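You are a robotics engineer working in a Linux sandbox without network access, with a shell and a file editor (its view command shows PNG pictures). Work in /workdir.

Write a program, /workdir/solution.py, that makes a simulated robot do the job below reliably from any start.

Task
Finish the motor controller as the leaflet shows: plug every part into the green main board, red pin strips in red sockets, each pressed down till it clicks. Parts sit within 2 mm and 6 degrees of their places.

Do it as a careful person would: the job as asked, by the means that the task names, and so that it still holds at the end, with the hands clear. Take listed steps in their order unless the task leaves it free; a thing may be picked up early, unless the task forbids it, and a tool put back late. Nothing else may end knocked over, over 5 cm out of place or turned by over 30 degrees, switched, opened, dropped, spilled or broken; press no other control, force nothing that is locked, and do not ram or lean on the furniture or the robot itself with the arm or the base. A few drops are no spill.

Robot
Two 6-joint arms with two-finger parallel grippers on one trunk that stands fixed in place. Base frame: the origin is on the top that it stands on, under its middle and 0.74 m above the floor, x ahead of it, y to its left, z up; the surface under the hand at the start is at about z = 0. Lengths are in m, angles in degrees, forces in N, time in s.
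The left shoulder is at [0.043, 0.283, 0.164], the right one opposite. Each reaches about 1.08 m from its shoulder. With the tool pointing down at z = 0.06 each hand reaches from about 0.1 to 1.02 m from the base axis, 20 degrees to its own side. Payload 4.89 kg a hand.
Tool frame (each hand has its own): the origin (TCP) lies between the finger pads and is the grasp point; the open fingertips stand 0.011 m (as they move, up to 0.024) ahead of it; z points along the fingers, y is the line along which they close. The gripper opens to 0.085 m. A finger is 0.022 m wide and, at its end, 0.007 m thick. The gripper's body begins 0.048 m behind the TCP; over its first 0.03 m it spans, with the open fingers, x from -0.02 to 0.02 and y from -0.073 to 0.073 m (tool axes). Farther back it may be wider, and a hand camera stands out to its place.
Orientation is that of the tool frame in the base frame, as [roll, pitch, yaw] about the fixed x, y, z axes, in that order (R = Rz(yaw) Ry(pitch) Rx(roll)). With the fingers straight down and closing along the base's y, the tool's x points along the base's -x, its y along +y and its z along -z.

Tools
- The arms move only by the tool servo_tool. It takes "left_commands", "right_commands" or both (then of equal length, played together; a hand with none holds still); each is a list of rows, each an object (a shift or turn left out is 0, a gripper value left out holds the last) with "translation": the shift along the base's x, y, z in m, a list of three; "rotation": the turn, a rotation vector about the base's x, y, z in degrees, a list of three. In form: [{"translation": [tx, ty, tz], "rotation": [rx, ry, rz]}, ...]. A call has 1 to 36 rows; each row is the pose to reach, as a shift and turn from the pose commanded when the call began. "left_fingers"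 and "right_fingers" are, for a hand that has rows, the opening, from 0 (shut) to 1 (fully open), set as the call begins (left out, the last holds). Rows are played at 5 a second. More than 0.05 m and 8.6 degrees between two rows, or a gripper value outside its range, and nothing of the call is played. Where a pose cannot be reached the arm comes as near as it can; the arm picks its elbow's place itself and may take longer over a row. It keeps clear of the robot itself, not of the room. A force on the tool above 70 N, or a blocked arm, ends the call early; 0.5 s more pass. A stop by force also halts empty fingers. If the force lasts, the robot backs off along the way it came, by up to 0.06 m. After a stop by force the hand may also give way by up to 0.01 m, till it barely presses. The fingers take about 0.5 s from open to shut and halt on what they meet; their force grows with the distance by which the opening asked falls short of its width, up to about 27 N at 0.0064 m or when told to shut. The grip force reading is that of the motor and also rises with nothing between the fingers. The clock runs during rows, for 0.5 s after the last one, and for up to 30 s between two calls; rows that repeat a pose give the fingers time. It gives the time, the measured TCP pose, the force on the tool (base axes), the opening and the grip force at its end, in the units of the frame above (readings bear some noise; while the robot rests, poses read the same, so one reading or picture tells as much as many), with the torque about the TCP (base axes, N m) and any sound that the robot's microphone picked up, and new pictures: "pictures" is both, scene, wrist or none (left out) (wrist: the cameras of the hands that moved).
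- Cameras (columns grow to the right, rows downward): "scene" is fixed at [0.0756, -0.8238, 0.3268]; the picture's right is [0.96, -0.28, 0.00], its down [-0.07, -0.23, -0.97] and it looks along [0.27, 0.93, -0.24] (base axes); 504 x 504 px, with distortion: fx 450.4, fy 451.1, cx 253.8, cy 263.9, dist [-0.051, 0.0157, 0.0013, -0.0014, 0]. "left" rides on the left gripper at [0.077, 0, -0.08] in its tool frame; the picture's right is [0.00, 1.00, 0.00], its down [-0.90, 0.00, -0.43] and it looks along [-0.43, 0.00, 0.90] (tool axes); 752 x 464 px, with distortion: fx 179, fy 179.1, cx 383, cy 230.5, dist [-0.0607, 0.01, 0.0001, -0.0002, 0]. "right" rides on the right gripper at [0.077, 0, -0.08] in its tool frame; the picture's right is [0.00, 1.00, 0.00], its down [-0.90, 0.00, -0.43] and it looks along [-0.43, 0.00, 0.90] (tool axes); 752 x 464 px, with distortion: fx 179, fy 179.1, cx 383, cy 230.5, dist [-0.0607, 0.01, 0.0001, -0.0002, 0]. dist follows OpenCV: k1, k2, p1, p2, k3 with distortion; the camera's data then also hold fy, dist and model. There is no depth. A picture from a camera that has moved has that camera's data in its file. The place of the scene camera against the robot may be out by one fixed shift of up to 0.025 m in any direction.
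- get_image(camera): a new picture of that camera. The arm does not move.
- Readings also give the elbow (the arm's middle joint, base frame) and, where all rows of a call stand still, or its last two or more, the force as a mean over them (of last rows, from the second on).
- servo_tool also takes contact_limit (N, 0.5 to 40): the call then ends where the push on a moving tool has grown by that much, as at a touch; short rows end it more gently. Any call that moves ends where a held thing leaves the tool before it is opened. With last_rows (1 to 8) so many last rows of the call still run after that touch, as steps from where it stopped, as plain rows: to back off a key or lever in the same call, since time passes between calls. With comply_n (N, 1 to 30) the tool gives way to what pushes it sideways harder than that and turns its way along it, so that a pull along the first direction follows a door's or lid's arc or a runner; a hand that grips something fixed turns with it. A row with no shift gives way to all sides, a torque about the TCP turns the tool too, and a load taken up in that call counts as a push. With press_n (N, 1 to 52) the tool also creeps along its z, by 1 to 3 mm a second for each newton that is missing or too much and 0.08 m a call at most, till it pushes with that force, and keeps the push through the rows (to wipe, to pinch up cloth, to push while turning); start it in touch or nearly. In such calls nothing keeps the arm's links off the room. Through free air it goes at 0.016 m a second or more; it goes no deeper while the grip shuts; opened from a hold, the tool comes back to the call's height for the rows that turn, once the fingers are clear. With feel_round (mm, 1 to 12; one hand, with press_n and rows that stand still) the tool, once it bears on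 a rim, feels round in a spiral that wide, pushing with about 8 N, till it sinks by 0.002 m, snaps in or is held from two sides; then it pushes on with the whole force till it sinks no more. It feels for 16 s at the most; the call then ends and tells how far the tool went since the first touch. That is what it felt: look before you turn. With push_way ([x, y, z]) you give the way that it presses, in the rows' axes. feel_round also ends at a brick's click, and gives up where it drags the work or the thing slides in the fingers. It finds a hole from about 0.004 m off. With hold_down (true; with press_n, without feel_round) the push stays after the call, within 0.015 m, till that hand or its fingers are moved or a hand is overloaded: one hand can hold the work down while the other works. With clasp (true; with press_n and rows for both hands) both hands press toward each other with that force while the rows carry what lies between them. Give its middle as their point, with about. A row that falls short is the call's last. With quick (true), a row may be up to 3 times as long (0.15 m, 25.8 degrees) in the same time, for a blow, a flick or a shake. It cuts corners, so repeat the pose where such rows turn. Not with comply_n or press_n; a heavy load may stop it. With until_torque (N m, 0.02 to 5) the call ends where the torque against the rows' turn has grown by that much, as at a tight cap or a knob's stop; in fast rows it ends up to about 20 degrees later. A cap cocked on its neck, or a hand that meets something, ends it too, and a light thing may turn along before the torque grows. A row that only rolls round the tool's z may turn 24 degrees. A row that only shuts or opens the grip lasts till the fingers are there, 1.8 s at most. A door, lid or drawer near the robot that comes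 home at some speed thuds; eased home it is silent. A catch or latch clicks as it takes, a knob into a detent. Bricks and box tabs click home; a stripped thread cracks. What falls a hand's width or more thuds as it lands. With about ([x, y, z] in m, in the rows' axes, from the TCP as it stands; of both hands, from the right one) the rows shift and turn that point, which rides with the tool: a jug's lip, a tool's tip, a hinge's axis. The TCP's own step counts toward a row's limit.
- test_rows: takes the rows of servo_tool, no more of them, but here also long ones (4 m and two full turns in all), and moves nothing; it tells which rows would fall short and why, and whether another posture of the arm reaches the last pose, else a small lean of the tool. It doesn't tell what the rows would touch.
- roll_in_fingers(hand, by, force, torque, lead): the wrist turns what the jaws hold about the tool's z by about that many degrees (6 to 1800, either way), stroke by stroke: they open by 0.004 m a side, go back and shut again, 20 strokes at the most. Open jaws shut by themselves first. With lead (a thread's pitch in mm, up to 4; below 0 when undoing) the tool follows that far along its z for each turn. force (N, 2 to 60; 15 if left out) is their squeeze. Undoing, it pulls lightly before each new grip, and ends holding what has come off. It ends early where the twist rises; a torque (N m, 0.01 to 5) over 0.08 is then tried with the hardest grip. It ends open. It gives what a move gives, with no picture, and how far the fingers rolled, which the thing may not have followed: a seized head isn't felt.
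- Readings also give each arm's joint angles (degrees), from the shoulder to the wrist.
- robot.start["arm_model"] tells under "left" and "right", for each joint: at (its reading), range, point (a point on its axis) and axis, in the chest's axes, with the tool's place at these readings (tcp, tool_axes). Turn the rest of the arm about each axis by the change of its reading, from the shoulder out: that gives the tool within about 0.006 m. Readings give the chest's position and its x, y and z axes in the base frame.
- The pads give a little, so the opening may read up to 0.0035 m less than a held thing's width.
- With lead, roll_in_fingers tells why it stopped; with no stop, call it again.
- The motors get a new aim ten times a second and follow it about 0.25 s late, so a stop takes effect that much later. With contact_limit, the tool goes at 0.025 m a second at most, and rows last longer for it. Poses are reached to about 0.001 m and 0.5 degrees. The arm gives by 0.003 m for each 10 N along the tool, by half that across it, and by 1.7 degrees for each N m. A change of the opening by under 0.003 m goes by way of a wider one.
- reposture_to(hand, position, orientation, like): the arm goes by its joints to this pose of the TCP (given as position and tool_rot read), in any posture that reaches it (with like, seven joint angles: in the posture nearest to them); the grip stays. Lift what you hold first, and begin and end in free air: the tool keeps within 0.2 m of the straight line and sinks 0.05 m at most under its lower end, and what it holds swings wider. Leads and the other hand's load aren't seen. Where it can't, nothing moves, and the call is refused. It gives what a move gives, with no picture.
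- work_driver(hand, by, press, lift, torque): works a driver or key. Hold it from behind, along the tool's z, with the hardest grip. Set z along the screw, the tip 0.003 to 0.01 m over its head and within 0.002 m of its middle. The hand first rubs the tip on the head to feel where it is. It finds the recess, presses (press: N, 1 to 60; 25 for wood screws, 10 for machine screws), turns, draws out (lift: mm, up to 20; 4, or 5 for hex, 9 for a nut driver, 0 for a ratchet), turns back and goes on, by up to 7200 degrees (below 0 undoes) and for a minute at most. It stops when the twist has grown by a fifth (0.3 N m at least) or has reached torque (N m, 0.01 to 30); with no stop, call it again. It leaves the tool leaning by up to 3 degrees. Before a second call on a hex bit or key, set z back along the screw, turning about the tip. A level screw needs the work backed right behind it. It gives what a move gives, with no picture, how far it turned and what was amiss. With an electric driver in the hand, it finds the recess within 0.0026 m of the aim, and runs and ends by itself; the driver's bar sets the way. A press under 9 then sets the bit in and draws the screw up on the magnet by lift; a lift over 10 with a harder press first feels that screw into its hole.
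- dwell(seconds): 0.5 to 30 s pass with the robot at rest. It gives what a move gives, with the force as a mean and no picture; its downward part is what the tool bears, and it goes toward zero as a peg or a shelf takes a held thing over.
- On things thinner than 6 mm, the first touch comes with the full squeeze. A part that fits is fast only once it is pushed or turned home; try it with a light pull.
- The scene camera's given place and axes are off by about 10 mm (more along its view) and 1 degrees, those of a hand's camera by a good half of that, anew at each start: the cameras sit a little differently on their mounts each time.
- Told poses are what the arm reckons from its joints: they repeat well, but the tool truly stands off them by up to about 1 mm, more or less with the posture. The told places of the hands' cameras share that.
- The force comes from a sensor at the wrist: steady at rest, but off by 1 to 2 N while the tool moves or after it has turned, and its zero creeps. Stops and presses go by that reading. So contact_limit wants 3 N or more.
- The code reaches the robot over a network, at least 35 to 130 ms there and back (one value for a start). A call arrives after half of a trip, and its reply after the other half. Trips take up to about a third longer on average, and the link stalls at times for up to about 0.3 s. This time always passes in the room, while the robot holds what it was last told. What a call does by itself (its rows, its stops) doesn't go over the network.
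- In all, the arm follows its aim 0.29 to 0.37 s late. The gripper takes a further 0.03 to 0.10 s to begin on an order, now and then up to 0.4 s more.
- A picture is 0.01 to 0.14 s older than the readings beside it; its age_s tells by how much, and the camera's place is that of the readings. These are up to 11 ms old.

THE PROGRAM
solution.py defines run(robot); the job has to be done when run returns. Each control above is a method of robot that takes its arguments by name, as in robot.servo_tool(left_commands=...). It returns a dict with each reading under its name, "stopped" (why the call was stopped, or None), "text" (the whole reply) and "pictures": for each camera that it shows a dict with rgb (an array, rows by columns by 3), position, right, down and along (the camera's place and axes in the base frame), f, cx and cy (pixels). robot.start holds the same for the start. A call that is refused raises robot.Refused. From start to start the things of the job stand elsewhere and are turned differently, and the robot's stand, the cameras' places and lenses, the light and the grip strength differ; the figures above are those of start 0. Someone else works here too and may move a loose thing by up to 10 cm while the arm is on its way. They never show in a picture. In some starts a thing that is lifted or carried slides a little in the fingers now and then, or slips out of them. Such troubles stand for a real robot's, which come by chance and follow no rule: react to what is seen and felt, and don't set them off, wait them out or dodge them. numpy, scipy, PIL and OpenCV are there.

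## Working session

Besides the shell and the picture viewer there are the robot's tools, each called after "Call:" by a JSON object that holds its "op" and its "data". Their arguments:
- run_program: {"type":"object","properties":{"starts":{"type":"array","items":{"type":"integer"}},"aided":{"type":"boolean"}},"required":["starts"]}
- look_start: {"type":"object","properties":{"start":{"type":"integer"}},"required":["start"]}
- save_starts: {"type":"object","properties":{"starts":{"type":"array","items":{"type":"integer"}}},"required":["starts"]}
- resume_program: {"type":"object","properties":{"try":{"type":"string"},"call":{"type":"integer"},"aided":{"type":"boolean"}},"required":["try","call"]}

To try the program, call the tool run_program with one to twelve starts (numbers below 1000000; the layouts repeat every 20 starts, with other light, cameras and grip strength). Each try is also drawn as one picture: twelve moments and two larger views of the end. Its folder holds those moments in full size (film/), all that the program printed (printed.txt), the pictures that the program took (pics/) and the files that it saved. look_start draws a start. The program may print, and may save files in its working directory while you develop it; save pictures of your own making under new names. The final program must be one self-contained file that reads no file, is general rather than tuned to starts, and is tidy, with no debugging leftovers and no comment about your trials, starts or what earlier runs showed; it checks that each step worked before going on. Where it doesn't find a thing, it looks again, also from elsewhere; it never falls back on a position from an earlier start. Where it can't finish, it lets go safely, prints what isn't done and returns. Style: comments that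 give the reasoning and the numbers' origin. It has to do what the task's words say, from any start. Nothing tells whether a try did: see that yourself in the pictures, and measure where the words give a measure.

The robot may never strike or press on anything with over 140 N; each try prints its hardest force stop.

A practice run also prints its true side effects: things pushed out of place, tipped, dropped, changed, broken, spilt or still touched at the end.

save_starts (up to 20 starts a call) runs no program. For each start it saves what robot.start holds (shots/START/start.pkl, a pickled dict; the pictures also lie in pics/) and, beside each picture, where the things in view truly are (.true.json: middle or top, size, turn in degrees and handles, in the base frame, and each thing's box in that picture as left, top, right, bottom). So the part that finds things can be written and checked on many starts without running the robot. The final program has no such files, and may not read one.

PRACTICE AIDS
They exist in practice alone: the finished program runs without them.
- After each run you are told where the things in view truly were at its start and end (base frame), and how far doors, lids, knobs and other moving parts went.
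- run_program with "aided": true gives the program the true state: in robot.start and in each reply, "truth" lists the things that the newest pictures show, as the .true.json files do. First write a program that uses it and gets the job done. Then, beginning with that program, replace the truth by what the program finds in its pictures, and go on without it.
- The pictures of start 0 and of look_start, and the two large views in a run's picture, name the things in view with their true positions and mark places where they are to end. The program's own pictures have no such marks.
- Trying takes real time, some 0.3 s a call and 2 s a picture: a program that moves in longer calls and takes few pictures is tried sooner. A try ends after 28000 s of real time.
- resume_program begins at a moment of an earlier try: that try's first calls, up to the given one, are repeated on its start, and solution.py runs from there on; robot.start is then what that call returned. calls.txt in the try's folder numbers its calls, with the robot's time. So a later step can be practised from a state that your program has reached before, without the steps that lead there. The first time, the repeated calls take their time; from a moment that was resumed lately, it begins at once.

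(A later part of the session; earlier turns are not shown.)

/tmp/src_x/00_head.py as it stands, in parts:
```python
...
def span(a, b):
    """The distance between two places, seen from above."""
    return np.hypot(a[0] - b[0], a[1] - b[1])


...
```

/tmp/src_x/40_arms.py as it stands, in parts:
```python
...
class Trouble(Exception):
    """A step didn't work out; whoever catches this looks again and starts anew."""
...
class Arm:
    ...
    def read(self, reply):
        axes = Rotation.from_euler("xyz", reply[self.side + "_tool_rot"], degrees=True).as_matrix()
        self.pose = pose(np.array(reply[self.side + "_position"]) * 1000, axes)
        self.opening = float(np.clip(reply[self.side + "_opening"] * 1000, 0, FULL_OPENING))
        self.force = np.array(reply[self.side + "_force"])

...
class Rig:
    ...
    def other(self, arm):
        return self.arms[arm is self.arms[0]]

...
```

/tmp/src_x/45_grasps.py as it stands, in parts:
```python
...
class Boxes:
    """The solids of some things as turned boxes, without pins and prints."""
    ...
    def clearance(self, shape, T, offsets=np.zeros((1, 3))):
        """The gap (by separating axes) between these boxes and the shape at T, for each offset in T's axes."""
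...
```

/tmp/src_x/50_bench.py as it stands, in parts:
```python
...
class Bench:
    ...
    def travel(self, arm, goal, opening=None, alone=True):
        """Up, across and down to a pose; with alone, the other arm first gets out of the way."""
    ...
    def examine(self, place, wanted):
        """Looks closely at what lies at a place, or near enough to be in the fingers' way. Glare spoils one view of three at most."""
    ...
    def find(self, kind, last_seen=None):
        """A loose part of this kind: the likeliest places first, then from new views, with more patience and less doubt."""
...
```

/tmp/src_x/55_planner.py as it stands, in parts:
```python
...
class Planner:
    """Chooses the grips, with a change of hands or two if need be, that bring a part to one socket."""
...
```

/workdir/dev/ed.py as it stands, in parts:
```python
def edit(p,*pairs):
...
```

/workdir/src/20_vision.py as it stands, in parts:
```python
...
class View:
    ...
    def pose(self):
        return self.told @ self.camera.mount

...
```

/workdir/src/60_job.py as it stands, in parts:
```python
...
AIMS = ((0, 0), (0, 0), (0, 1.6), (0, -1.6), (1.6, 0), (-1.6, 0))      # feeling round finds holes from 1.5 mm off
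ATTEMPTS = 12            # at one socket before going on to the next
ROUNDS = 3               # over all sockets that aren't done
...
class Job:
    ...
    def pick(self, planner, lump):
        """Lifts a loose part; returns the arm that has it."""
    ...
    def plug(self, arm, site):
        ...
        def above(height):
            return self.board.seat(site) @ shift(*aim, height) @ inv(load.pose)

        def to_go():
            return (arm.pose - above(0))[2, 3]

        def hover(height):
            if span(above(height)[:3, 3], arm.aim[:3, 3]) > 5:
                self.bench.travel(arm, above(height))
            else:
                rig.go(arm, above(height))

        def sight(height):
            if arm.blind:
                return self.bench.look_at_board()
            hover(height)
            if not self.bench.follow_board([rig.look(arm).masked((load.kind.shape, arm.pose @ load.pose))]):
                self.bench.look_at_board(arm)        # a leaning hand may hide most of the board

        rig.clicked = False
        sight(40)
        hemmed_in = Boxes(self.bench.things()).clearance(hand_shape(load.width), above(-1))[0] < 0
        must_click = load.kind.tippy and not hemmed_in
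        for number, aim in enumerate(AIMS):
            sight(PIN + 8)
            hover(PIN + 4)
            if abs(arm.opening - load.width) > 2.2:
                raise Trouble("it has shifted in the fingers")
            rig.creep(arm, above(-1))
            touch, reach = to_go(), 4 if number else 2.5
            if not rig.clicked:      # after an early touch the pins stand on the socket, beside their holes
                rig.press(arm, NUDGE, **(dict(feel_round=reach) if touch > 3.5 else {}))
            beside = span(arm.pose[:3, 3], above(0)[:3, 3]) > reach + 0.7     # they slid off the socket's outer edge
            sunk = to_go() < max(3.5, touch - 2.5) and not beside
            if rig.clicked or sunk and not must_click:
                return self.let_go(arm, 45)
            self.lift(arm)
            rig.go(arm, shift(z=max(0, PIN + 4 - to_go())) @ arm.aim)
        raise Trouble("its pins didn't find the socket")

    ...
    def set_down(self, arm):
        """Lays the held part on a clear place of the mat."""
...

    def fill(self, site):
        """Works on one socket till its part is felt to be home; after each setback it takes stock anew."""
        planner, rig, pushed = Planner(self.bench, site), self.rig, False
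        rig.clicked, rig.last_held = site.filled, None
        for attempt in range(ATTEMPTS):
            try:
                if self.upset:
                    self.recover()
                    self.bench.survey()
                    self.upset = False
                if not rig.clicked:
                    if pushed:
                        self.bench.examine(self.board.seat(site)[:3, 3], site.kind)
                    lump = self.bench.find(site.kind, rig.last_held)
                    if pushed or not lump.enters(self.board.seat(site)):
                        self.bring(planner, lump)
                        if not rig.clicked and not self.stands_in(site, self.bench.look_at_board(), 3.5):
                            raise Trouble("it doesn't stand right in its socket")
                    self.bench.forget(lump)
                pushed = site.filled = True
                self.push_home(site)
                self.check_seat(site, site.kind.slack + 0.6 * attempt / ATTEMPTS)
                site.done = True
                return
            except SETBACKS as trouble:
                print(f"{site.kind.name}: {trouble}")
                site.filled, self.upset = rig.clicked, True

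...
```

```bash
cd /workdir; grep -n "cal \|stock" runs/029_start77/log.txt | head -5; awk '/FILL/{n++} n==1' runs/029_start77/log.txt | cut -c1-190 | head -90
```

```text
1:[16 22] cal 5 [-3.5 -1.8  0.8 -0.2 -0.5 -0. ] [385.9 -83.3  33.2] h-89.6 l0.4 rms 0.99 TRUE d[ -0.9   1.3 -12.2] y-89 t0
2:[16 22] cal 5 [-3.4 -1.9  0.7 -0.3 -0.5 -0.1] [385.9 -83.3  33.2] h-89.6 l0.5 rms 0.95 TRUE d[ -0.9   1.3 -12.2] y-89 t0
3:[27 51] cal 5 [ 1.6  0.4 -7.7 -0.2 -0.2 -0.3] [386.2 -83.1  33.2] h-89.2 l0.1 rms 0.70 TRUE d[ -1.2   1.1 -12.2] y-89 t0
4:[27 51] cal 5 [ 1.6  0.4 -7.7 -0.2 -0.2 -0.3] [386.2 -83.1  33.2] h-89.2 l0.1 rms 0.69 TRUE d[ -1.2   1.1 -12.2] y-89 t0
5:[40 76] stock 15 mat [381.9 -82.9  -0. ] h-89.1 l0.0 leaf [576. -74.   0.] h0.0 l60.0
[40 76] FILL stepper driver (np.float64(-60.0), np.int64(33))
[47 92]   identify [493.9 230.6  15. ] steppe like 0.66 [493. 229.  14.] h-26.2 l0.0 TRUE d[-1.   1.   0.5] y-26 t0
[47 92]   for_lump Lx9/0[0.  1.6 7.6] (-1.1)
[49 100]    confirm like 0.72 [ 0.1 -0.4  0. ] [ 0.   0.  -0.4] TRUE d[-1.   1.   0.5] y-26 t0 h-26 l0
[50 102]    l {'contact_limit': 5} [493.8 230.4  46.4] F [-0.1, 0.5, 0.1] op 17.3 
[51 103]    l  [493.8 230.4  46.5] F [0.0, 0.4, 0.0] op 9.2 
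[53 106]   for_load Lx9/0[0.  1.9 8. ] (-0.2)
[55 109]   board [385.5 -83.4  33.3] h-89.6 l0.3
[57 110]   board [385.4 -83.4  33.5] h-89.7 l0.3
[59 115]    l {'contact_limit': 4} [420.4 -23.2  71.3] F [0.0, 0.1, 0.7] op 9.2 ['stopped in row 10 (left hand): TOUCH']
[60 120]    l {'press_n': 13, 'feel_round': 2.5} [421.1 -25.6  62.5] F [-0.5, 0.1, 1.3] op 8.9 ['the left tool went since the first touch: [0.0011, -0.0018, -0.0084]', 'stopped in row 5 (lef
[65 129]   board [386.2 -83.   33.3] h-89.2 l0.1
[65 129]    seen_in like 0.64 [ 4.6  1.8 -0. ] [-0.2  0.2 -0.6] TRUE d[ 3.4  1.6 -2.9] y-90 t0 h-89 l0
[65 129]    seen_in like -0.15 [-4.9 -4.9 -0. ] [ 0.7  0.7 -0.3] TRUE d[-3.4 -1.6 -2.9] y-90 t0 h91 l0
[65 129] PRINT stepper driver: it doesn't stand right in its socket
[80 145]   board [386.5 -83.4  32.9] h-89.3 l0.2
[80 145] stock 15 mat [381.7 -83.8  -0. ] h-89.3 l0.0 leaf [576. -70.   0.] h0.0 l60.0
[87 158]   identify [525.  119.4  15. ] steppe like 0.63 [524.2 118.6  14. ] h56.7 l0.0 TRUE d[-0.2  0.4  0.5] y58 t0
[87 158]   identify [475.3 125.2  15. ] proces like 0.66 [463.9 120.1  24.3] h12.6 l19.7 TRUE d[-1.2  0.8 -0.4] y13 t19
[87 158]   for_lump Rx9/0[0.  1.6 7.6] (-1.2)
[90 179]    confirm like 0.69 [0.2 0.1 0. ] [0.  0.  0.9] TRUE d[-0.2  0.4  0.5] y58 t0 h57 l0
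[91 181]    r {'contact_limit': 5} [522.8 119.4  45.8] F [0.0, 0.2, -0.2] op 17.3 
[92 183]    r  [523.  119.5  46.1] F [0.2, -0.8, 0.3] op 9.2 
[94 185]   for_load Rx9/0[0.  1.6 7.7] (-0.2)
[96 190]   board [386.2 -83.4  33.2] h-89.3 l0.1
[98 192]   board [386.4 -83.   33.1] h-89.3 l0.1
[100 195]    r {'contact_limit': 4} [421.3 -22.4  80.5] F [-0.3, 0.1, 3.6] op 9.2 ['stopped in row 4 (right hand): TOUCH']
[101 212]    r {'press_n': 13, 'feel_round': 2.5} [422.4 -23.5  80.4] F [0.1, 0.8, 6.6] op 9.2 ['the right tool went since the first touch: [0.0011, -0.0012, 0.0]']
[106 216]   board [386.2 -83.1  33.1] h-89.3 l0.2
[108 219]    r {'contact_limit': 4} [419.9 -22.5  80.4] F [1.3, 0.5, 1.4] op 9.2 ['stopped in row 5 (right hand): TOUCH']
[109 237]    r {'press_n': 13, 'feel_round': 4} [419.5 -22.3  80.2] F [-0.9, -0.6, 8.3] op 9.2 ['the right tool went since the first touch: [-0.0002, 0.0005, -0.0001]']
[114 241]   board [386.5 -82.9  33.1] h-89.3 l0.2
[116 244]    r {'contact_limit': 4} [422.5 -21.8  80.5] F [0.8, -0.6, 1.9] op 9.2 ['stopped in row 5 (right hand): TOUCH']
[117 261]    r {'press_n': 13, 'feel_round': 4} [422.2 -20.9  80.4] F [-0.3, -1.7, 8.1] op 8.9 ['the right tool went since the first touch: [-0.0002, 0.0007, 0.0]']
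[122 266]   board [386.3 -83.   33.2] h-89.3 l0.2
[124 269]    r {'contact_limit': 4} [418.5 -22.4  80.7] F [0.4, 0.5, 1.4] op 8.9 ['stopped in row 3 (right hand): TOUCH']
[125 286]    r {'press_n': 13, 'feel_round': 4} [417.9 -22.   80.3] F [-2.3, -0.4, 8.7] op 8.9 ['the right tool went since the first touch: [-0.0004, 0.0007, -0.0001]']
[130 290]   board [386.4 -83.2  33.3] h-89.3 l0.2
[132 293]    r {'contact_limit': 4} [421.1 -23.9  80.5] F [-0.6, 0.4, 2.6] op 9.2 ['stopped in row 4 (right hand): TOUCH']
[133 310]    r {'press_n': 13, 'feel_round': 4} [421.  -22.6  80.4] F [-1.3, -0.8, 8.1] op 8.9 ['the right tool went since the first touch: [-0.0002, 0.0006, -0.0001]']
[138 315]   board [386.1 -83.   33.2] h-89.3 l0.2
[140 318]    r {'contact_limit': 4} [420.5 -20.3  80.4] F [0.7, 0.4, 2.7] op 9.2 ['stopped in row 5 (right hand): TOUCH']
[141 336]    r {'press_n': 13, 'feel_round': 4} [420.4 -19.9  80.3] F [-0.2, -0.2, 8.4] op 8.9 ['the right tool went since the first touch: [-0.0001, 0.0008, -0.0001]']
[144 339] PRINT stepper driver: its pins didn't find the socket
[146 342]    r {'contact_limit': 4} [318.8  65.8  47. ] F [0.2, -0.2, -0.5] op 8.9 
[161 358]   board [385.9 -82.8  32.6] h-89.6 l0.2
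[161 358] stock 17 mat [381.9 -82.8  -0.1] h-89.1 l0.0 leaf [574. -72.   0.] h0.0 l60.0
[168 372]   identify [319.4  65.9  14.9] steppe like 0.66 [318.6  64.5  13.9] h-89.6 l0.0 TRUE d[-0.6  1.5  0.6] y-89 t0
[168 372]   for_lump Lx9/0[-0.   1.5  7.6] (-1.2)
[170 382]    confirm like 0.68 [0.4 0.5 0. ] [ 0.  -0.   0.1] TRUE d[-0.6  1.5  0.6] y-89 t0 h-90 l0
[171 385]    l {'contact_limit': 5} [320.4  64.8  46.2] F [-0.3, 0.0, -0.1] op 16.8 
[172 386]    l  [320.4  64.8  46.1] F [-0.3, 0.1, 0.0] op 9.2 
[174 388]   for_load Lx9/0[-0.   1.4  7.7] (-0.3)
[176 390]   board [385.7 -82.7  33.7] h-89.6 l0.1
[178 392]   board [385.6 -82.8  33.1] h-89.6 l0.2
[180 395]    l {'contact_limit': 4} [421.3 -22.9  80.2] F [0.2, -0.3, 0.1] op 9.2 ['stopped in row 5 (left hand): TOUCH']
[181 412]    l {'press_n': 13, 'feel_round': 2.5} [422.  -24.2  80.1] F [0.6, 0.3, 6.5] op 9.2 ['the left tool went since the first touch: [0.0008, -0.0013, 0.0001]']
[186 417]   board [385.3 -82.6  33.3] h-89.6 l0.2
[188 420]    l {'contact_limit': 4} [420.  -23.1  80.2] F [-0.6, 0.3, 2.5] op 9.2 ['stopped in row 5 (left hand): TOUCH']
[189 437]    l {'press_n': 13, 'feel_round': 4} [419.9 -22.7  80. ] F [-0.6, -1.0, 7.2] op 8.9 ['the left tool went since the first touch: [0.0001, 0.0008, 0.0]']
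[194 442]   board [385.6 -82.6  33.1] h-89.6 l0.2
[196 445]    l {'contact_limit': 4} [421.7 -22.9  80.4] F [-0.1, -0.2, 1.9] op 8.9 ['stopped in row 5 (left hand): TOUCH']
[197 462]    l {'press_n': 13, 'feel_round': 4} [421.8 -21.8  79.9] F [-1.5, -1.2, 9.8] op 8.9 ['the left tool went since the first touch: [0.0, 0.0008, -0.0001]']
[202 466]   board [385.4 -82.9  33.2] h-89.5 l0.2
[204 469]    l {'contact_limit': 4} [417.6 -22.9  80.6] F [0.7, 0.0, 1.7] op 8.9 ['stopped in row 4 (left hand): TOUCH']
[205 487]    l {'press_n': 13, 'feel_round': 4} [417.2 -21.7  80.1] F [-1.5, -1.3, 9.6] op 8.9 ['the left tool went since the first touch: [-0.0001, 0.0008, -0.0002]']
[210 491]   board [385.5 -82.8  33.2] h-89.6 l0.2
[212 494]    l {'contact_limit': 4} [419.8 -23.6  80.1] F [0.4, -0.8, 2.0] op 8.9 ['stopped in row 4 (left hand): TOUCH']
[213 511]    l {'press_n': 13, 'feel_round': 4} [419.6 -23.4  79.8] F [-0.7, -0.1, 7.6] op 8.9 ['the left tool went since the first touch: [0.0001, 0.0006, -0.0001]']
[218 516]   board [385.6 -82.7  33.1] h-89.6 l0.2
[220 519]    l {'contact_limit': 4} [420.  -20.8  80.2] F [0.3, -0.5, 2.2] op 8.9 ['stopped in row 4 (left hand): TOUCH']
[221 536]    l {'press_n': 13, 'feel_round': 4} [420.4 -20.4  79.9] F [-1.8, -0.3, 7.8] op 8.9 ['the left tool went since the first touch: [0.0002, 0.0006, -0.0001]']
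[224 539] PRINT stepper driver: its pins didn't find the socket
[226 543]    l {'contact_limit': 4} [318.5  66.4  46.7] F [-0.4, 0.0, 0.2] op 8.9 
[241 561]   board [385.3 -82.7  32.3] h-89.5 l0.4
[241 561] stock 15 mat [381.8 -82.6  -0.1] h-89.1 l0.0 leaf [576. -74.   0.] h0.0 l60.0
[248 576]   identify [317.5  66.8  14.9] steppe like 0.71 [316.5  65.   13.9] h-90.5 l0.0 TRUE d[-0.5  1.   0.6] y-90 t0
[248 576]   for_lump Rx9/0[-0.   1.5  7.6] (-1.2)
[251 590]    confirm like 0.52 [0.6 0.8 0. ] [ 0. -0.  1.] TRUE d[-0.5  1.   0.6] y-90 t0 h-90 l0
[252 592]    r {'contact_limit': 5} [318.3  65.3  46. ] F [0.9, -0.7, -0.7] op 16.8 
[253 593]    r  [318.4  65.2  46.1] F [0.9, -0.9, -0.6] op 9.2 
[255 596]   for_load Rx9/0[-0.   1.3  7.7] (-0.3)
[257 598]   board [386.1 -82.9  33. ] h-89.3 l0.1
[259 599]   board [386.4 -82.9  33.1] h-89.2 l0.2
[261 602]    r {'contact_limit': 4} [422.  -21.5  81.2] F [0.1, 0.8, 3.2] op 9.2 ['stopped in row 5 (right hand): TOUCH']
[262 619]    r {'press_n': 13, 'feel_round': 2.5} [424.6 -20.5  80.9] F [-1.0, 2.3, 6.6] op 9.2 ['the right tool went since the first touch: [0.0027, 0.0008, -0.0001]']
[267 623]   board [386.2 -83.   32.8] h-89.3 l0.2
[269 626]    r {'contact_limit': 4} [420.2 -22.4  81.1] F [0.8, 0.4, 1.3] op 9.2 ['stopped in row 5 (right hand): TOUCH']
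[270 644]    r {'press_n': 13, 'feel_round': 4} [418.9 -22.   80.8] F [0.7, -1.5, 7.6] op 9.2 ['the right tool went since the first touch: [-0.0001, 0.001, -0.0003]']
[275 648]   board [386.  -82.9  33.1] h-89.2 l0.2
```

```bash
cd /workdir; grep -v "   board\|    [lr] " runs/029_start77/log.txt | cut -c1-170 | sed -n '28,120p'
```

```text
[248 576]   identify [317.5  66.8  14.9] steppe like 0.71 [316.5  65.   13.9] h-90.5 l0.0 TRUE d[-0.5  1.   0.6] y-90 t0
[248 576]   for_lump Rx9/0[-0.   1.5  7.6] (-1.2)
[251 590]    confirm like 0.52 [0.6 0.8 0. ] [ 0. -0.  1.] TRUE d[-0.5  1.   0.6] y-90 t0 h-90 l0
[255 596]   for_load Rx9/0[-0.   1.3  7.7] (-0.3)
[298 716]    seen_in like 0.53 [6.9 2.1 0. ] [ 0.1 -0.1  1.6] TRUE d[ 5.3  1.3 -3. ] y-88 t0 h-89 l0
[298 716]    seen_in like -0.49 [-7.1 -2.6  0. ] [ 0.6 -0.1  2. ] TRUE d[-5.3 -1.3 -3. ] y-88 t0 h91 l0
[298 716] PRINT stepper driver: it doesn't stand right in its socket
[313 731] stock 13 mat [381.6 -83.7  -0.1] h-89.2 l0.0 leaf [576. -70.   0.] h0.0 l60.0
[320 746]   identify [400.5 -25.8  31.7] steppe like 0.55 [400.7 -29.6  30.7] h-87.9 l0.0 TRUE d[-0.7  0.6  0.8] y-88 t7
[320 746]   identify [428.6 -19.5  31.7] steppe like 0.58 [421.6 -28.4  30.7] h-87.7 l0.0 TRUE d[-1.6  0.4 -0.2] y-88 t0
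[320 746]   for_lump Lx9/0[0.  6.  8.1] (-1.7)
[323 764]    confirm like 0.45 [-0.5 -0.8  0. ] [-0.   0.   0.5] TRUE d[-1.6  0.4 -0.2] y-88 t0 h-88 l0
[327 770]   for_load Lx9/0[0.  6.  8.9] (-0.2)
[340 806]    seen_in like 0.43 [ 1.2  5.  -0. ] [-1.5  0.8 -6.7] TRUE d[1.3 1.5 2.7] y-89 t24 h-89 l0
[340 806]    seen_in like -0.17 [-2.3 -5.8 -0. ] [ 0.8 -0.5 -0.9] TRUE d[-1.3 -1.5  2.7] y-89 t24 h91 l0
[340 806] PRINT stepper driver: it doesn't stand right in its socket
[355 821] stock 17 mat [381.8 -83.1  -0.1] h-89.1 l0.0 leaf [574. -72.   0.] h0.0 l60.0
[362 836]   identify [400.6 -27.2  31.3] steppe like 0.48 [400.7 -30.5  30.3] h-88.2 l0.0 TRUE d[-0.7  0.5  0.2] y-89 t0
[362 836]   for_lump Rx9/0[0.  1.6 8.1] (-1.6)
[364 842]    confirm like 0.45 [0.5 0.2 0. ] [0.  0.  0.7] TRUE d[-0.7  0.5  0.2] y-89 t0 h-88 l0
[368 848]   for_load Rx9/0[0.  1.8 8.3] (-0.2)
[418 998] PRINT stepper driver: its pins didn't find the socket
[435 1017] stock 15 mat [381.8 -82.5  -0.1] h-89.1 l0.0 leaf [576. -74.   0.] h0.0 l60.0
[442 1032]   identify [316.7  65.7  14.9] steppe like 0.61 [315.6  64.4  13.9] h-88.5 l0.0 TRUE d[-0.6  0.6  0.6] y-89 t0
[442 1032]   for_lump Lx9/15[-0.  -4.8 10.2] (-1.6)
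[444 1038]    confirm like 0.38 [-0.  -0.5  0. ] [ 0.   0.  -2.4] TRUE d[-0.6  0.6  0.6] y-89 t0 h-89 l0
[448 1044]   for_load Lx9/15[-0.  -4.4 10.3] (-0.3)
[498 1197] PRINT stepper driver: its pins didn't find the socket
[515 1215] stock 15 mat [381.6 -83.3  -0.2] h-89.2 l0.0 leaf [576. -70.   0.] h0.0 l60.0
[522 1229]   identify [312.9  67.1  14.8] steppe like 0.73 [312.4  65.2  13.8] h-90.3 l0.0 TRUE d[-0.4  0.8  0.7] y-90 t0
[522 1229]   for_lump Rx9/15[-0.  -4.8 10.2] (-1.6)
[525 1241]    confirm like 0.53 [0.5 0.6 0. ] [ 0.  -0.   0.9] TRUE d[-0.4  0.8  0.7] y-90 t0 h-90 l0
[529 1247]   for_load Rx9/15[-0.  -4.5 10.2] (-0.3)
[557 1315]    seen_in like 0.49 [-0.9  1.4 -0. ] [-1.2  0.6 -7.4] TRUE d[-1.2 -1.   3.2] y-89 t20 h-89 l0
[557 1315]    seen_in like -0.29 [-0.5 -2.5 -0. ] [0.6 0.  1.3] TRUE d[1.2 1.  3.2] y-89 t20 h91 l0
[562 1325] PRINT stepper driver: it doesn't click down into its socket
[577 1340] stock 18 mat [381.8 -82.8  -0.2] h-89.1 l0.0 leaf [574. -72.   0.] h0.0 l60.0
[584 1356]   identify [424.9 -13.3  31.7] steppe like 0.51 [417.3 -22.   35.5] h-89.6 l26.1 TRUE d[-1.3  1.  -0.6] y-89 t26
[584 1356]   identify [408.7 -46.6  31.7] steppe like 0.59 [402.6 -46.2  33.3] h164.8 l106.6 TRUE d[-0.8  0.3 -0.1] y164 t106
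[584 1356]   for_lump None
[584 1356]   SHOVE left [418.9 -68.   58.5] h120.4 l180.0 [414.4 -60.2  58.5] h120.4 l180.0
[588 1380] PRINT stepper driver: there was no room to grip it, so it was pushed aside
[603 1396] stock 17 mat [381.7 -82.4  -0.2] h-89.0 l0.0 leaf [576. -74.   0.] h0.0 l60.0
[610 1411]   identify [408.1 -42.7  31. ] steppe like 0.47 [401.  -43.1  32.6] h158.0 l106.6 TRUE d[-1.   0.7  0.7] y158 t106
[610 1411]   for_lump Ly20/105[-0.2  0.  -4.2] > Rx9/15[ 0.   7.9 10.2] (-6.3)
[613 1425]    confirm like 0.56 [-0.6  0.3  0. ] [ 0.   0.  -0.5] TRUE d[-1.   0.7  0.7] y158 t106 h158 l107
[614 1427] PRINT stepper driver: the fingers met something on their way to it
[629 1445] stock 14 mat [381.3 -83.2  -0.2] h-89.2 l0.0 leaf [576. -70.   0.] h0.0 l60.0
[636 1459]   identify [407.2 -44.5  31.5] steppe like 0.62 [401.  -43.   33.1] h158.3 l106.6 TRUE d[-1.   0.6  0.1] y158 t106
[636 1459]   identify [423.6 -14.7  31.5] steppe like 0.56 [417.4 -22.   35.3] h-89.4 l25.4 TRUE d[-1.3  1.  -0.4] y-89 t25
[636 1459]   for_lump None
[636 1459]   SHOVE left [432.  -44.2  52.3] h-179.2 l180.0 [426.  -44.3  52.3] h-179.2 l180.0
[640 1482] PRINT stepper driver: there was no room to grip it, so it was pushed aside
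[655 1497] stock 19 mat [381.8 -82.4  -0.2] h-89.0 l0.0 leaf [574. -72.   0.] h0.0 l60.0
[662 1512]   identify [403.9 -42.9  31.8] steppe like 0.62 [398.9 -43.6  33.4] h171.8 l106.6 TRUE d[-1.2  0.3 -0.1] y172 t106
[662 1512]   for_lump Ly20/90[ 0.9  0.  -6.9] > Rx9/15[ 0.   7.9 10.2] (-5.7)
[665 1523]    confirm like 0.38 [-0.1 -0.6  0. ] [0.  0.  0.3] TRUE d[-1.2  0.3 -0.1] y172 t106 h172 l107
[669 1529]   for_load Ly20/90[ 0.1  0.  -6.6] > Rx9/15[ 0.   7.9 10.2] (-2.5)
[673 1541]    hand_over like 0.65 [0.3 0.9 0.6] [0.  0.9 0. ] TRUE d[ 0.6  0.2 -0.1] y-89 t45 h-90 l47
[678 1551]   for_load Rx9/15[ 0.   8.  10.3] (-0.4)
[690 1586]    seen_in like 0.36 [-0.3  2.3 -0. ] [-1.1  0.7 -8. ] TRUE d[-1.1 -0.   1.1] y-89 t25 h-89 l0
[690 1586]    seen_in like -0.37 [-0.7 -3.7 -0. ] [ 0.8 -0.  -0.4] TRUE d[1.1 0.  1.1] y-89 t25 h91 l0
[695 1596] PRINT stepper driver: it doesn't click down into its socket
[695 1596] FILL stepper driver (np.float64(-20.0), np.int64(33))
[710 1611] stock 17 mat [381.4 -82.2  -0.2] h-89.1 l0.0 leaf [576. -74.   0.] h0.0 l60.0
[717 1623]   identify [511.7  24.8  14.8] steppe like 0.63 [510.4  23.9  13.8] h154.0 l0.0 TRUE d[-0.4  1.1  0.7] y154 t0
[717 1623]   for_lump Rx9/0[0.  1.6 7.6] (-1.0)
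[720 1635]    confirm like 0.69 [-0.   0.2  0. ] [-0.  -0.  -0.9] TRUE d[-0.4  1.1  0.7] y154 t0 h154 l0
[724 1641]   for_load Rx9/0[0.  1.9 8.2] (-0.1)
[738 1666]   home 70.7
[740 1668]    seen_in like 0.54 [0.1 0.  0. ] [-0.3  0.5  0.2] TRUE d[-1.3 -0.6  0.1] y-89 t0 h-89 l0
[740 1668]    seen_in like -0.46 [-1.1 -1.9 -0. ] [0.7 0.3 7.7] TRUE d[1.3 0.6 0.1] y-89 t0 h91 l0
[740 1668] FILL stepper driver (np.float64(20.0), np.int64(33))
[746 1674]   identify [528.7 -30.6  14.8] steppe like 0.73 [511.7 -28.3  16.3] h140.4 l106.6 TRUE d[-1.1  1.1 -0.1] y140 t106
[746 1674]   for_lump Ly20/90[ 6.9  0.  -5.4] > Rx9/0[0.  1.6 8.6] (-4.2)
[749 1685]    confirm like 0.61 [-0.3 -0.7  0. ] [ 0.  -0.  -0.8] TRUE d[-1.1  1.1 -0.1] y140 t106 h140 l107
[754 1693]   for_load Ly20/90[ 6.9  0.  -4.7] > Rx9/0[0.  1.6 8.6] (-2.2)
[758 1701]    hand_over like 0.62 [-0.2  0.4  0.3] [ 0.1  2.2 -0. ] TRUE d[ 0.9 -0.4  0.3] y-90 t45 h-90 l45
[763 1712]   for_load Rx9/0[-0.   1.1  9.2] (-0.1)
[777 1734]   home 71.4
[779 1736]    seen_in like 0.50 [-0.1  0.  -0. ] [-0.1  0.1 -0.5] TRUE d[-1.1 -1.1  0.1] y-89 t0 h-89 l0
[779 1736]    seen_in like -0.84 [-1.5 -1.4  0. ] [0.3 0.3 4. ] TRUE d[1.1 1.1 0.1] y-89 t0 h91 l0
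[779 1736] FILL stepper driver (np.float64(60.0), np.int64(33))
[785 1742]   identify [425.2 -14.7  32.3] steppe like 0.55 [417.4 -22.   35.4] h-89.6 l24.6 TRUE d[-0.2  1.  -0.5] y-89 t25
[785 1742]   for_lump Rx9/0[0.  1.6 8.1] (-1.3)
[787 1749]    confirm like 0.50 [-0.  -0.4  0. ] [0.  0.  0.5] TRUE d[-0.2  1.  -0.5] y-89 t25 h-90 l25
[790 1754] PRINT stepper driver: it is stuck, and there is no room to hold down what it sticks in
[805 1770] stock 16 mat [381.5 -83.3  -0.3] h-89.2 l0.0 leaf [576. -72.   0.] h0.0 l60.0
[812 1784]   identify [425.6 -18.3  31.9] steppe like 0.52 [417.4 -22.1  36.1] h-89.9 l25.6 TRUE d[-1.3  0.2 -0.2] y-89 t25
[812 1784]   for_lump Lx9/0[-0.  -1.4  8.1] (-1.5)
[815 1795]    confirm like 0.37 [-0.7 -1.   0. ] [0.  0.  0.5] TRUE d[-1.3  0.2 -0.2] y-89 t25 h-90 l26
[819 1801]   for_load Lx9/0[-0.  -0.9  7.9] (-0.3)
[834 1825]   home 69.7
```

```bash
cd /workdir; grep -v "   board\|    [lr] " runs/029_start77/log.txt | cut -c1-170 | sed -n '120,150p'; sed -n '/^\[327/,/^\[340/p' runs/029_start77/log.txt | cut -c1-260; grep '^\[60 ' runs/029_start77/log.txt; grep -h PRINT runs/029_*/log.txt | sed 's/^\[[0-9 ]*\] //' | sort | uniq -c | sort -rn
```

```text
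[834 1825]   home 69.7
[837 1832]    seen_in like 0.42 [-0. -0. -0.] [-0.   0.  -0.5] TRUE d[-1.3 -0.7  0.3] y-89 t0 h-89 l0
[837 1832]    seen_in like -0.38 [-0.  -1.9 -0. ] [0.7 0.2 0.7] TRUE d[1.3 0.7 0.3] y-89 t0 h91 l0
[837 1832] FILL processor board (-48, -5)
[844 1843]   identify [473.2 124.3  14.7] proces like 0.57 [470.4 122.8  20.7] h21.6 l21.1 TRUE d[-0.8  1.3  0.1] y22 t22
[844 1843]   for_lump Ly18/0[ 6.5 -0.  -1. ] (-1.4)
[846 1853]    confirm like 0.40 [-0.8  0.6  0. ] [ 0.  -0.1  0.5] TRUE d[-0.8  1.3  0.1] y22 t22 h22 l21
[850 1859]   for_load Ly18/0[ 7.  -0.  -0.9] (-0.2)
[865 1893]   home 62.2
[868 1900]    seen_in like 0.27 [-0.1  0.  -0. ] [-0.1 -0.6 -0.5] TRUE d[-1.  -1.3 -0.2] y-89 t0 h-89 l0
[868 1900]    seen_in like -1.15 [-1.8 -0.3  0. ] [-0.   1.2  0.2] TRUE d[ 2.9  1.3 -0.2] y-89 t0 h91 l0
[868 1900] FILL radio module (14, -5)
[875 1911]   identify [273.1 155.7  14.7] radio  like 0.64 [273.5 157.1  13.7] h94.0 l0.0 TRUE d[-0.5  0.9  0.7] y94 t0
[875 1911]   for_lump Lx25/0[-0.  -1.5 -1. ] (-1.1)
[877 1915]    confirm like 0.70 [0.  0.1 0. ] [ 0.   0.  -0.1] TRUE d[-0.5  0.9  0.7] y94 t0 h94 l0
[881 1921]   for_load Lx25/0[-0.  -1.4 -0.9] (-0.4)
[894 1949]    seen_in like 0.47 [ 0.4 -0.   0. ] [ 0.5 -0.5 -2.5] TRUE d[-0.8 -0.3  3.2] y-90 t19 h-89 l0
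[894 1949]    seen_in like -0.64 [ 0.2 -0.3 -0. ] [ 0.1 -0.4 -1.1] TRUE d[0.8 0.3 3.2] y-90 t19 h91 l0
[899 1958] PRINT radio module: it doesn't click down into its socket
[914 1973] stock 9 mat [381.7 -82.6  -0.3] h-89.0 l0.0 leaf [576. -72.   0.] h0.0 l60.0
[921 1988]   identify [ 382.7 -101.9   32.2] radio  like 0.50 [381.9 -96.8  36.5] h-89.5 l17.5 TRUE d[-0.7  0.8 -0. ] y-90 t19
[921 1988]   identify [389.2 -78.9  32.2] buzzer like -0.07 
[921 1988]   for_lump Rx25/0[ 0.   7.5 -0.5] (-2.2)
[923 2003]    confirm like 0.30 [0.3 0.2 0. ] [-0.  -0.  -0.2] TRUE d[-0.7  0.8 -0. ] y-90 t19 h-89 l18
[927 2010]   for_load Rx25/0[ 0.   7.7 -0.4] (-0.3)
[942 2038]   home 64.2
[944 2044]    seen_in like -0.10 [-0.2  0.1 -0. ] [0.1 0.  1.4] TRUE d[-1.  -0.5 -0.6] y-89 t1 h-89 l0
[944 2044]    seen_in like -0.82 [-0.1 -0.1 -0. ] [ 0.2 -0.3  0.8] TRUE d[ 1.   0.5 -0.6] y-89 t1 h91 l0
[944 2044] FILL relay (60, -5)
[950 2051]   identify [ 251.2 -270.6   14.7] relay like 0.71 [ 253.  -270.5   13.7] h-56.3 l0.0 TRUE d[-1.   0.5  0.8] y-57 t0
[950 2051]   for_lump Rx23/0[ 0.  0. 15.] (-0.2)
[327 770]   for_load Lx9/0[0.  6.  8.9] (-0.2)
[329 772]   board [385.5 -83.3  33.4] h-89.7 l0.3
[331 774]   board [385.4 -83.2  33.3] h-89.7 l0.3
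[333 778]    l {'contact_limit': 4} [424.1 -23.1  74.1] F [0.3, 0.1, 0.7] op 9.2 ['stopped in row 8 (left hand): TOUCH']
[334 795]    l {'press_n': 13, 'feel_round': 2.5} [425.7 -23.   70.6] F [-1.9, -1.5, 8.5] op 9.2 ['the left tool went since the first touch: [0.0013, 0.0001, -0.003]']
[340 806]   board [386.3 -83.1  33.6] h-89.2 l0.2
[60 120]    l {'press_n': 13, 'feel_round': 2.5} [421.1 -25.6  62.5] F [-0.5, 0.1, 1.3] op 8.9 ['the left tool went since the first touch: [0.0011, -0.0018, -0.0084]', 'stopped in row 5 (left hand): it sank and bears again, or is held from two sides']
      7 PRINT All parts are plugged in.
      4 PRINT stepper driver: its pins didn't find the socket
      4 PRINT stepper driver: it doesn't stand right in its socket
      3 PRINT stepper driver: it doesn't click down into its socket
      2 PRINT stepper driver: there was no room to grip it, so it was pushed aside
      2 PRINT stepper driver: the stepper driver slipped out of the fingers
      1 PRINT stepper driver: the fingers met something on their way to it
      1 PRINT stepper driver: it no longer lies where it was
      1 PRINT stepper driver: it is stuck, and there is no room to hold down what it sticks in
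      1 PRINT radio module: it doesn't click down into its socket
      1 PRINT processor board: it doesn't click down into its socket
```

```bash
cd /workdir; cat dev/plugs2.py; python3 dev/plugs2.py 029 | cut -c1-200 | head -100
```

```text
import re,glob,sys,numpy as np,collections
st=collections.defaultdict(list)
def vec(s): return np.array(s.replace(',',' ').split(),float)
for f in sorted(sum((glob.glob('/workdir/runs/%s*/log.txt'%a) for a in sys.argv[1:]),[])):
    L=open(f).read().split('\n');kind=None;i=0
    for i,l in enumerate(L):
        if 'FILL' in l: kind=l.split('FILL ')[1][:6].replace('red bl','fuse').replace('yellow','fuse')
        if 'for_load' in l and '>' not in l and 'board' in L[i+1]:
            g=re.search(r'[xyz](\d+)/(\d+)\[(.*?)\]',l);w,p=float(g[1]),float(g[2]);z0=33.2+vec(g[3])[2]+np.cos(np.radians(p))*(np.sqrt(57.5**2-(w/2-5.5)**2)-33)
            seq=[];z=[]
            for m in L[i+1:i+30]:
                if 'FILL' in m: break
                if 'PRINT' in m: seq.append('FAIL') if 'All parts' not in m and not ('start27' in f) else 0;break
                empty=' op 0.0' in m;s='!' if 'snap' in m else ''
                g=re.search(r'\} \[(.*?)\] F \[(.*?)\]',m)
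                if empty or not g: continue
                h=vec(g[1])[2]-z0
                if 'feel_round' in m: seq.append('feel'+s);z.append('%.1f'%h)
                elif "'press_n': 30" in m: seq.append('press'+s);z.append('%.1f'%h)
                elif "'contact_limit': 4" in m: seq.append('creep'+s);z.append('%.1f'%h+('' if 'TOUCH' in m else 'n'))
            st[kind+': '+' '.join(seq)].append('/'.join(z))
for k in sorted(st): print(k,'|',' '.join(st[k][:16]))
buzzer: creep feel! | 4.9/-1.0 4.3/-0.5
buzzer: creep! | 0.3 -0.8 0.0n -0.4 -0.5n
fuse: creep feel! | 6.3/0.8 5.2/-0.3 5.7/0.2 5.2/-0.7 5.4/0.4 4.1/-1.5 4.3/-1.8 3.7/-0.7 4.9/-0.4 4.2/-1.9 6.1/1.6 5.5/-0.3 5.3/-0.9 4.2/-1.2
proces: creep | 1.0 0.2n 2.2 1.3
proces: creep feel FAIL | 5.6/0.7
proces: creep feel! | 5.5/-0.1 5.5/0.0
proces: creep! | 0.4
radio : creep FAIL | 3.1
radio : creep feel | 4.0/0.4 3.5/-0.5 4.2/-0.1 5.2/0.3
radio : creep feel! | 4.5/0.1 5.8/1.1 5.4/0.1
relay : creep feel | 5.2/2.4 5.3/0.2 5.3/2.3 5.8/2.4 5.8/3.5
relay : creep feel creep feel | 5.6/0.4/4.3/2.5
relay : creep feel! | 5.3/-0.3
steppe: FAIL | 
steppe: creep | 0.0n 0.5n 0.8n 0.2 0.7n 1.8
steppe: creep feel FAIL | 5.0/-1.0 5.6/-3.2 7.5/4.0 16.0/12.0 5.7/-0.4
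steppe: creep feel creep feel creep FAIL | 7.2/4.9/5.2/-1.5/0.2n
steppe: creep feel creep feel creep feel creep feel creep feel FAIL | 15.8/15.5/15.7/15.4/15.0/14.6/15.3/14.9/14.5/3.5
steppe: creep feel creep feel creep feel creep feel creep feel creep feel FAIL | 15.1/15.0/15.0/14.8/15.1/15.0/15.3/14.9/15.1/15.0/15.0/14.9 14.8/14.7/14.8/14.6/15.0/14.5/15.2/14.7/14.7/14.4/14.8/14.5
steppe: creep feel! | 3.9/-0.9 4.7/-1.4 4.9/-0.8 5.4/-0.7 5.5/-0.6 6.2/0.4 5.2/0.5 4.9/-0.3 7.2/1.8
steppe: creep! | -0.1 -0.2 0.3n -0.4 0.0 -0.2 0.0 -0.1n -0.7n 1.8 -0.3 0.5
termin: creep | -0.5n 0.5n
termin: creep feel! | 5.4/-0.3 5.1/-0.7 5.6/-0.3 4.3/-1.2
termin: creep! | 1.1
```

```bash
cd /workdir; cp -r src /tmp/src_029; cat dev/ed.py; python3 - <<'EOF'
exec(open('dev/ed.py').read())
edit('60',
('''            if span(above(height)[:3, 3], arm.aim[:3, 3]) > 5:
                self.bench.travel(arm, above(height))
            else:
                rig.go(arm, above(height))
''','''            if span(above(0)[:3, 3], arm.aim[:3, 3]) > 5:
                self.bench.travel(arm, above(OVERHEAD))
            if rig.go(arm, above(height), contact_limit=TOUCH + 1):
                raise Trouble("something is in the way over its socket")
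'''),
('''        sight(40)
''','''        sight(OVERHEAD)
'''),
('''ATTEMPTS = 12 ''','''OVERHEAD = 40            # height over its socket at which a part clears any other that may lie there
ATTEMPTS = 12 '''),
('''            beside = span(arm.pose[:3, 3], above(0)[:3, 3]) > reach + 0.7     # they slid off the socket's outer edge
''','''            # Pins that slid off the socket's outer edge end up too far aside or too deep.
            beside = span(arm.pose[:3, 3], above(0)[:3, 3]) > reach + 0.7 or to_go() < -2.5
'''),
('''    def fill(self, site):
''','''    def clear_socket(self, site):
        """Looks for parts that lie on a socket: returns one of its own kind, and lays others aside."""
        seat = self.board.seat(site)
        self.bench.examine(seat[:3, 3], site.kind)
        for lump in sorted(self.bench.lumps, key=lambda lump: span(lump.place, seat[:3, 3])):
            if Boxes([(lump.kind.shape, lump.pose)]).clearance(site.kind.shape, seat)[0] < 0:
                if lump.kind is site.kind:
                    return lump
                home = next(other for other in self.board.sites if other.kind is lump.kind)
                self.set_down(self.pick(Planner(self.bench, home), lump))
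        return None

    def fill(self, site):
'''),
('''                    if pushed:
                        self.bench.examine(self.board.seat(site)[:3, 3], site.kind)
                    lump = self.bench.find(site.kind, rig.last_held)
''','''                    lump = attempt and self.clear_socket(site) or self.bench.find(site.kind, rig.last_held)
'''))
EOF
cat dev/lib.py | head -30; cat solution.py
```

```text
def edit(p,*pairs):
    import glob
    p=glob.glob('/workdir/src/%s*'%p)[0] if p[0].isdigit() else p
    s=open(p).read()
    for a,b in pairs:
        if isinstance(a,tuple):
            i=s.index(a[0]);j=s.index(a[1],i+1) if a[1] else len(s);s=s[:i]+b+s[j:]
        else:
            assert s.count(a)==1,(p,a,s.count(a));s=s.replace(a,b)
    open(p,'w').write(s)
import os;os.environ['OPENBLAS_NUM_THREADS']='1'
import glob,pickle,time,sys
for _f in sorted(glob.glob(os.environ.get('SRC','/workdir/src')+'/*.py')): exec(compile(open(_f).read(),_f,'exec'))
np.set_printoptions(precision=2,suppress=True,linewidth=170)
def save(n,im): cv2.imwrite(n,np.ascontiguousarray(np.clip(im,0,255).astype(np.uint8)[...,::-1]))
def untint(t): return t@np.linalg.inv(TINT).T
def tile(ims,n,s=150):
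    ims=[cv2.resize(np.clip(i,0,255).astype(np.uint8),None,fx=s/max(i.shape[:2]),fy=s/max(i.shape[:2]),interpolation=cv2.INTER_CUBIC) for i in ims]
    out=np.zeros((s*((len(ims)+n-1)//n),s*n,3),np.uint8)
    for k,i in enumerate(ims): out[k//n*s:k//n*s+i.shape[0],k%n*s:k%n*s+i.shape[1]]=i
    return out
def tcp(o,h): return pose(np.array(o[h+'_position'])*1e3,Rotation.from_euler('xyz',o[h+'_tool_rot'],degrees=True).as_matrix())
def moved(s,x,y,z=0): return Shape([(p,l+[x,y,z],h+[x,y,z],r) for p,l,h,r in s.solids])
def tune(make,x,groups,its=3,d=.25,spread=(2,2,2,3,3,3),sig=1.):
    """groups: list of [patches,pose]; joint GN over shape numbers and poses by finite differences"""
    names=list(x);v=np.array([x[k] for k in names],float);v0=v.copy()
    def sh(v): return make(**dict(zip(names,v)))
    def res(P,s,T):
        r=[]
        for p in P: p.shape=s;p.compare(T,0,.02);r.append(((p.seen-p.model)*p.usable[...,None]).reshape(-1,3))
        return np.vstack(r)
    for it in range(its):
        H=np.eye(len(v))*(NOISE/sig)**2;g=H@(v0-v);s0=sh(v);S=[(sh(v+e*d),sh(v-e*d)) for e in np.eye(len(v))]
        for G in groups:
            P=G[0]
            for p in P:p.shape=s0
            G[1]=T=refine(P,G[1],spread,firm=.02).pose;r=res(P,s0,T);w=np.repeat((1+(r*r).sum(1)/OUTLIER**2)**-.5,3)
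            J=np.array([(res(P,b,T)-res(P,a,T)).ravel()/2/d for a,b in S]+[(res(P,s0,nudged(T,-e))-res(P,s0,nudged(T,e))).ravel()/2/e.max() for e in np.diag([.25]*3+[1]*3)])
            A=(J*w)@J.T;b=(J*w)@r.ravel();n=len(v);A[n:,n:]+=np.diag(NOISE**2/np.square(spread));K=A[:n,n:]@np.linalg.inv(A[n:,n:])
            H+=A[:n,:n]-K@A[n:,:n];g+=b[:n]-K@b[n:]
exec(open('/workdir/dev/main.py').read())
```

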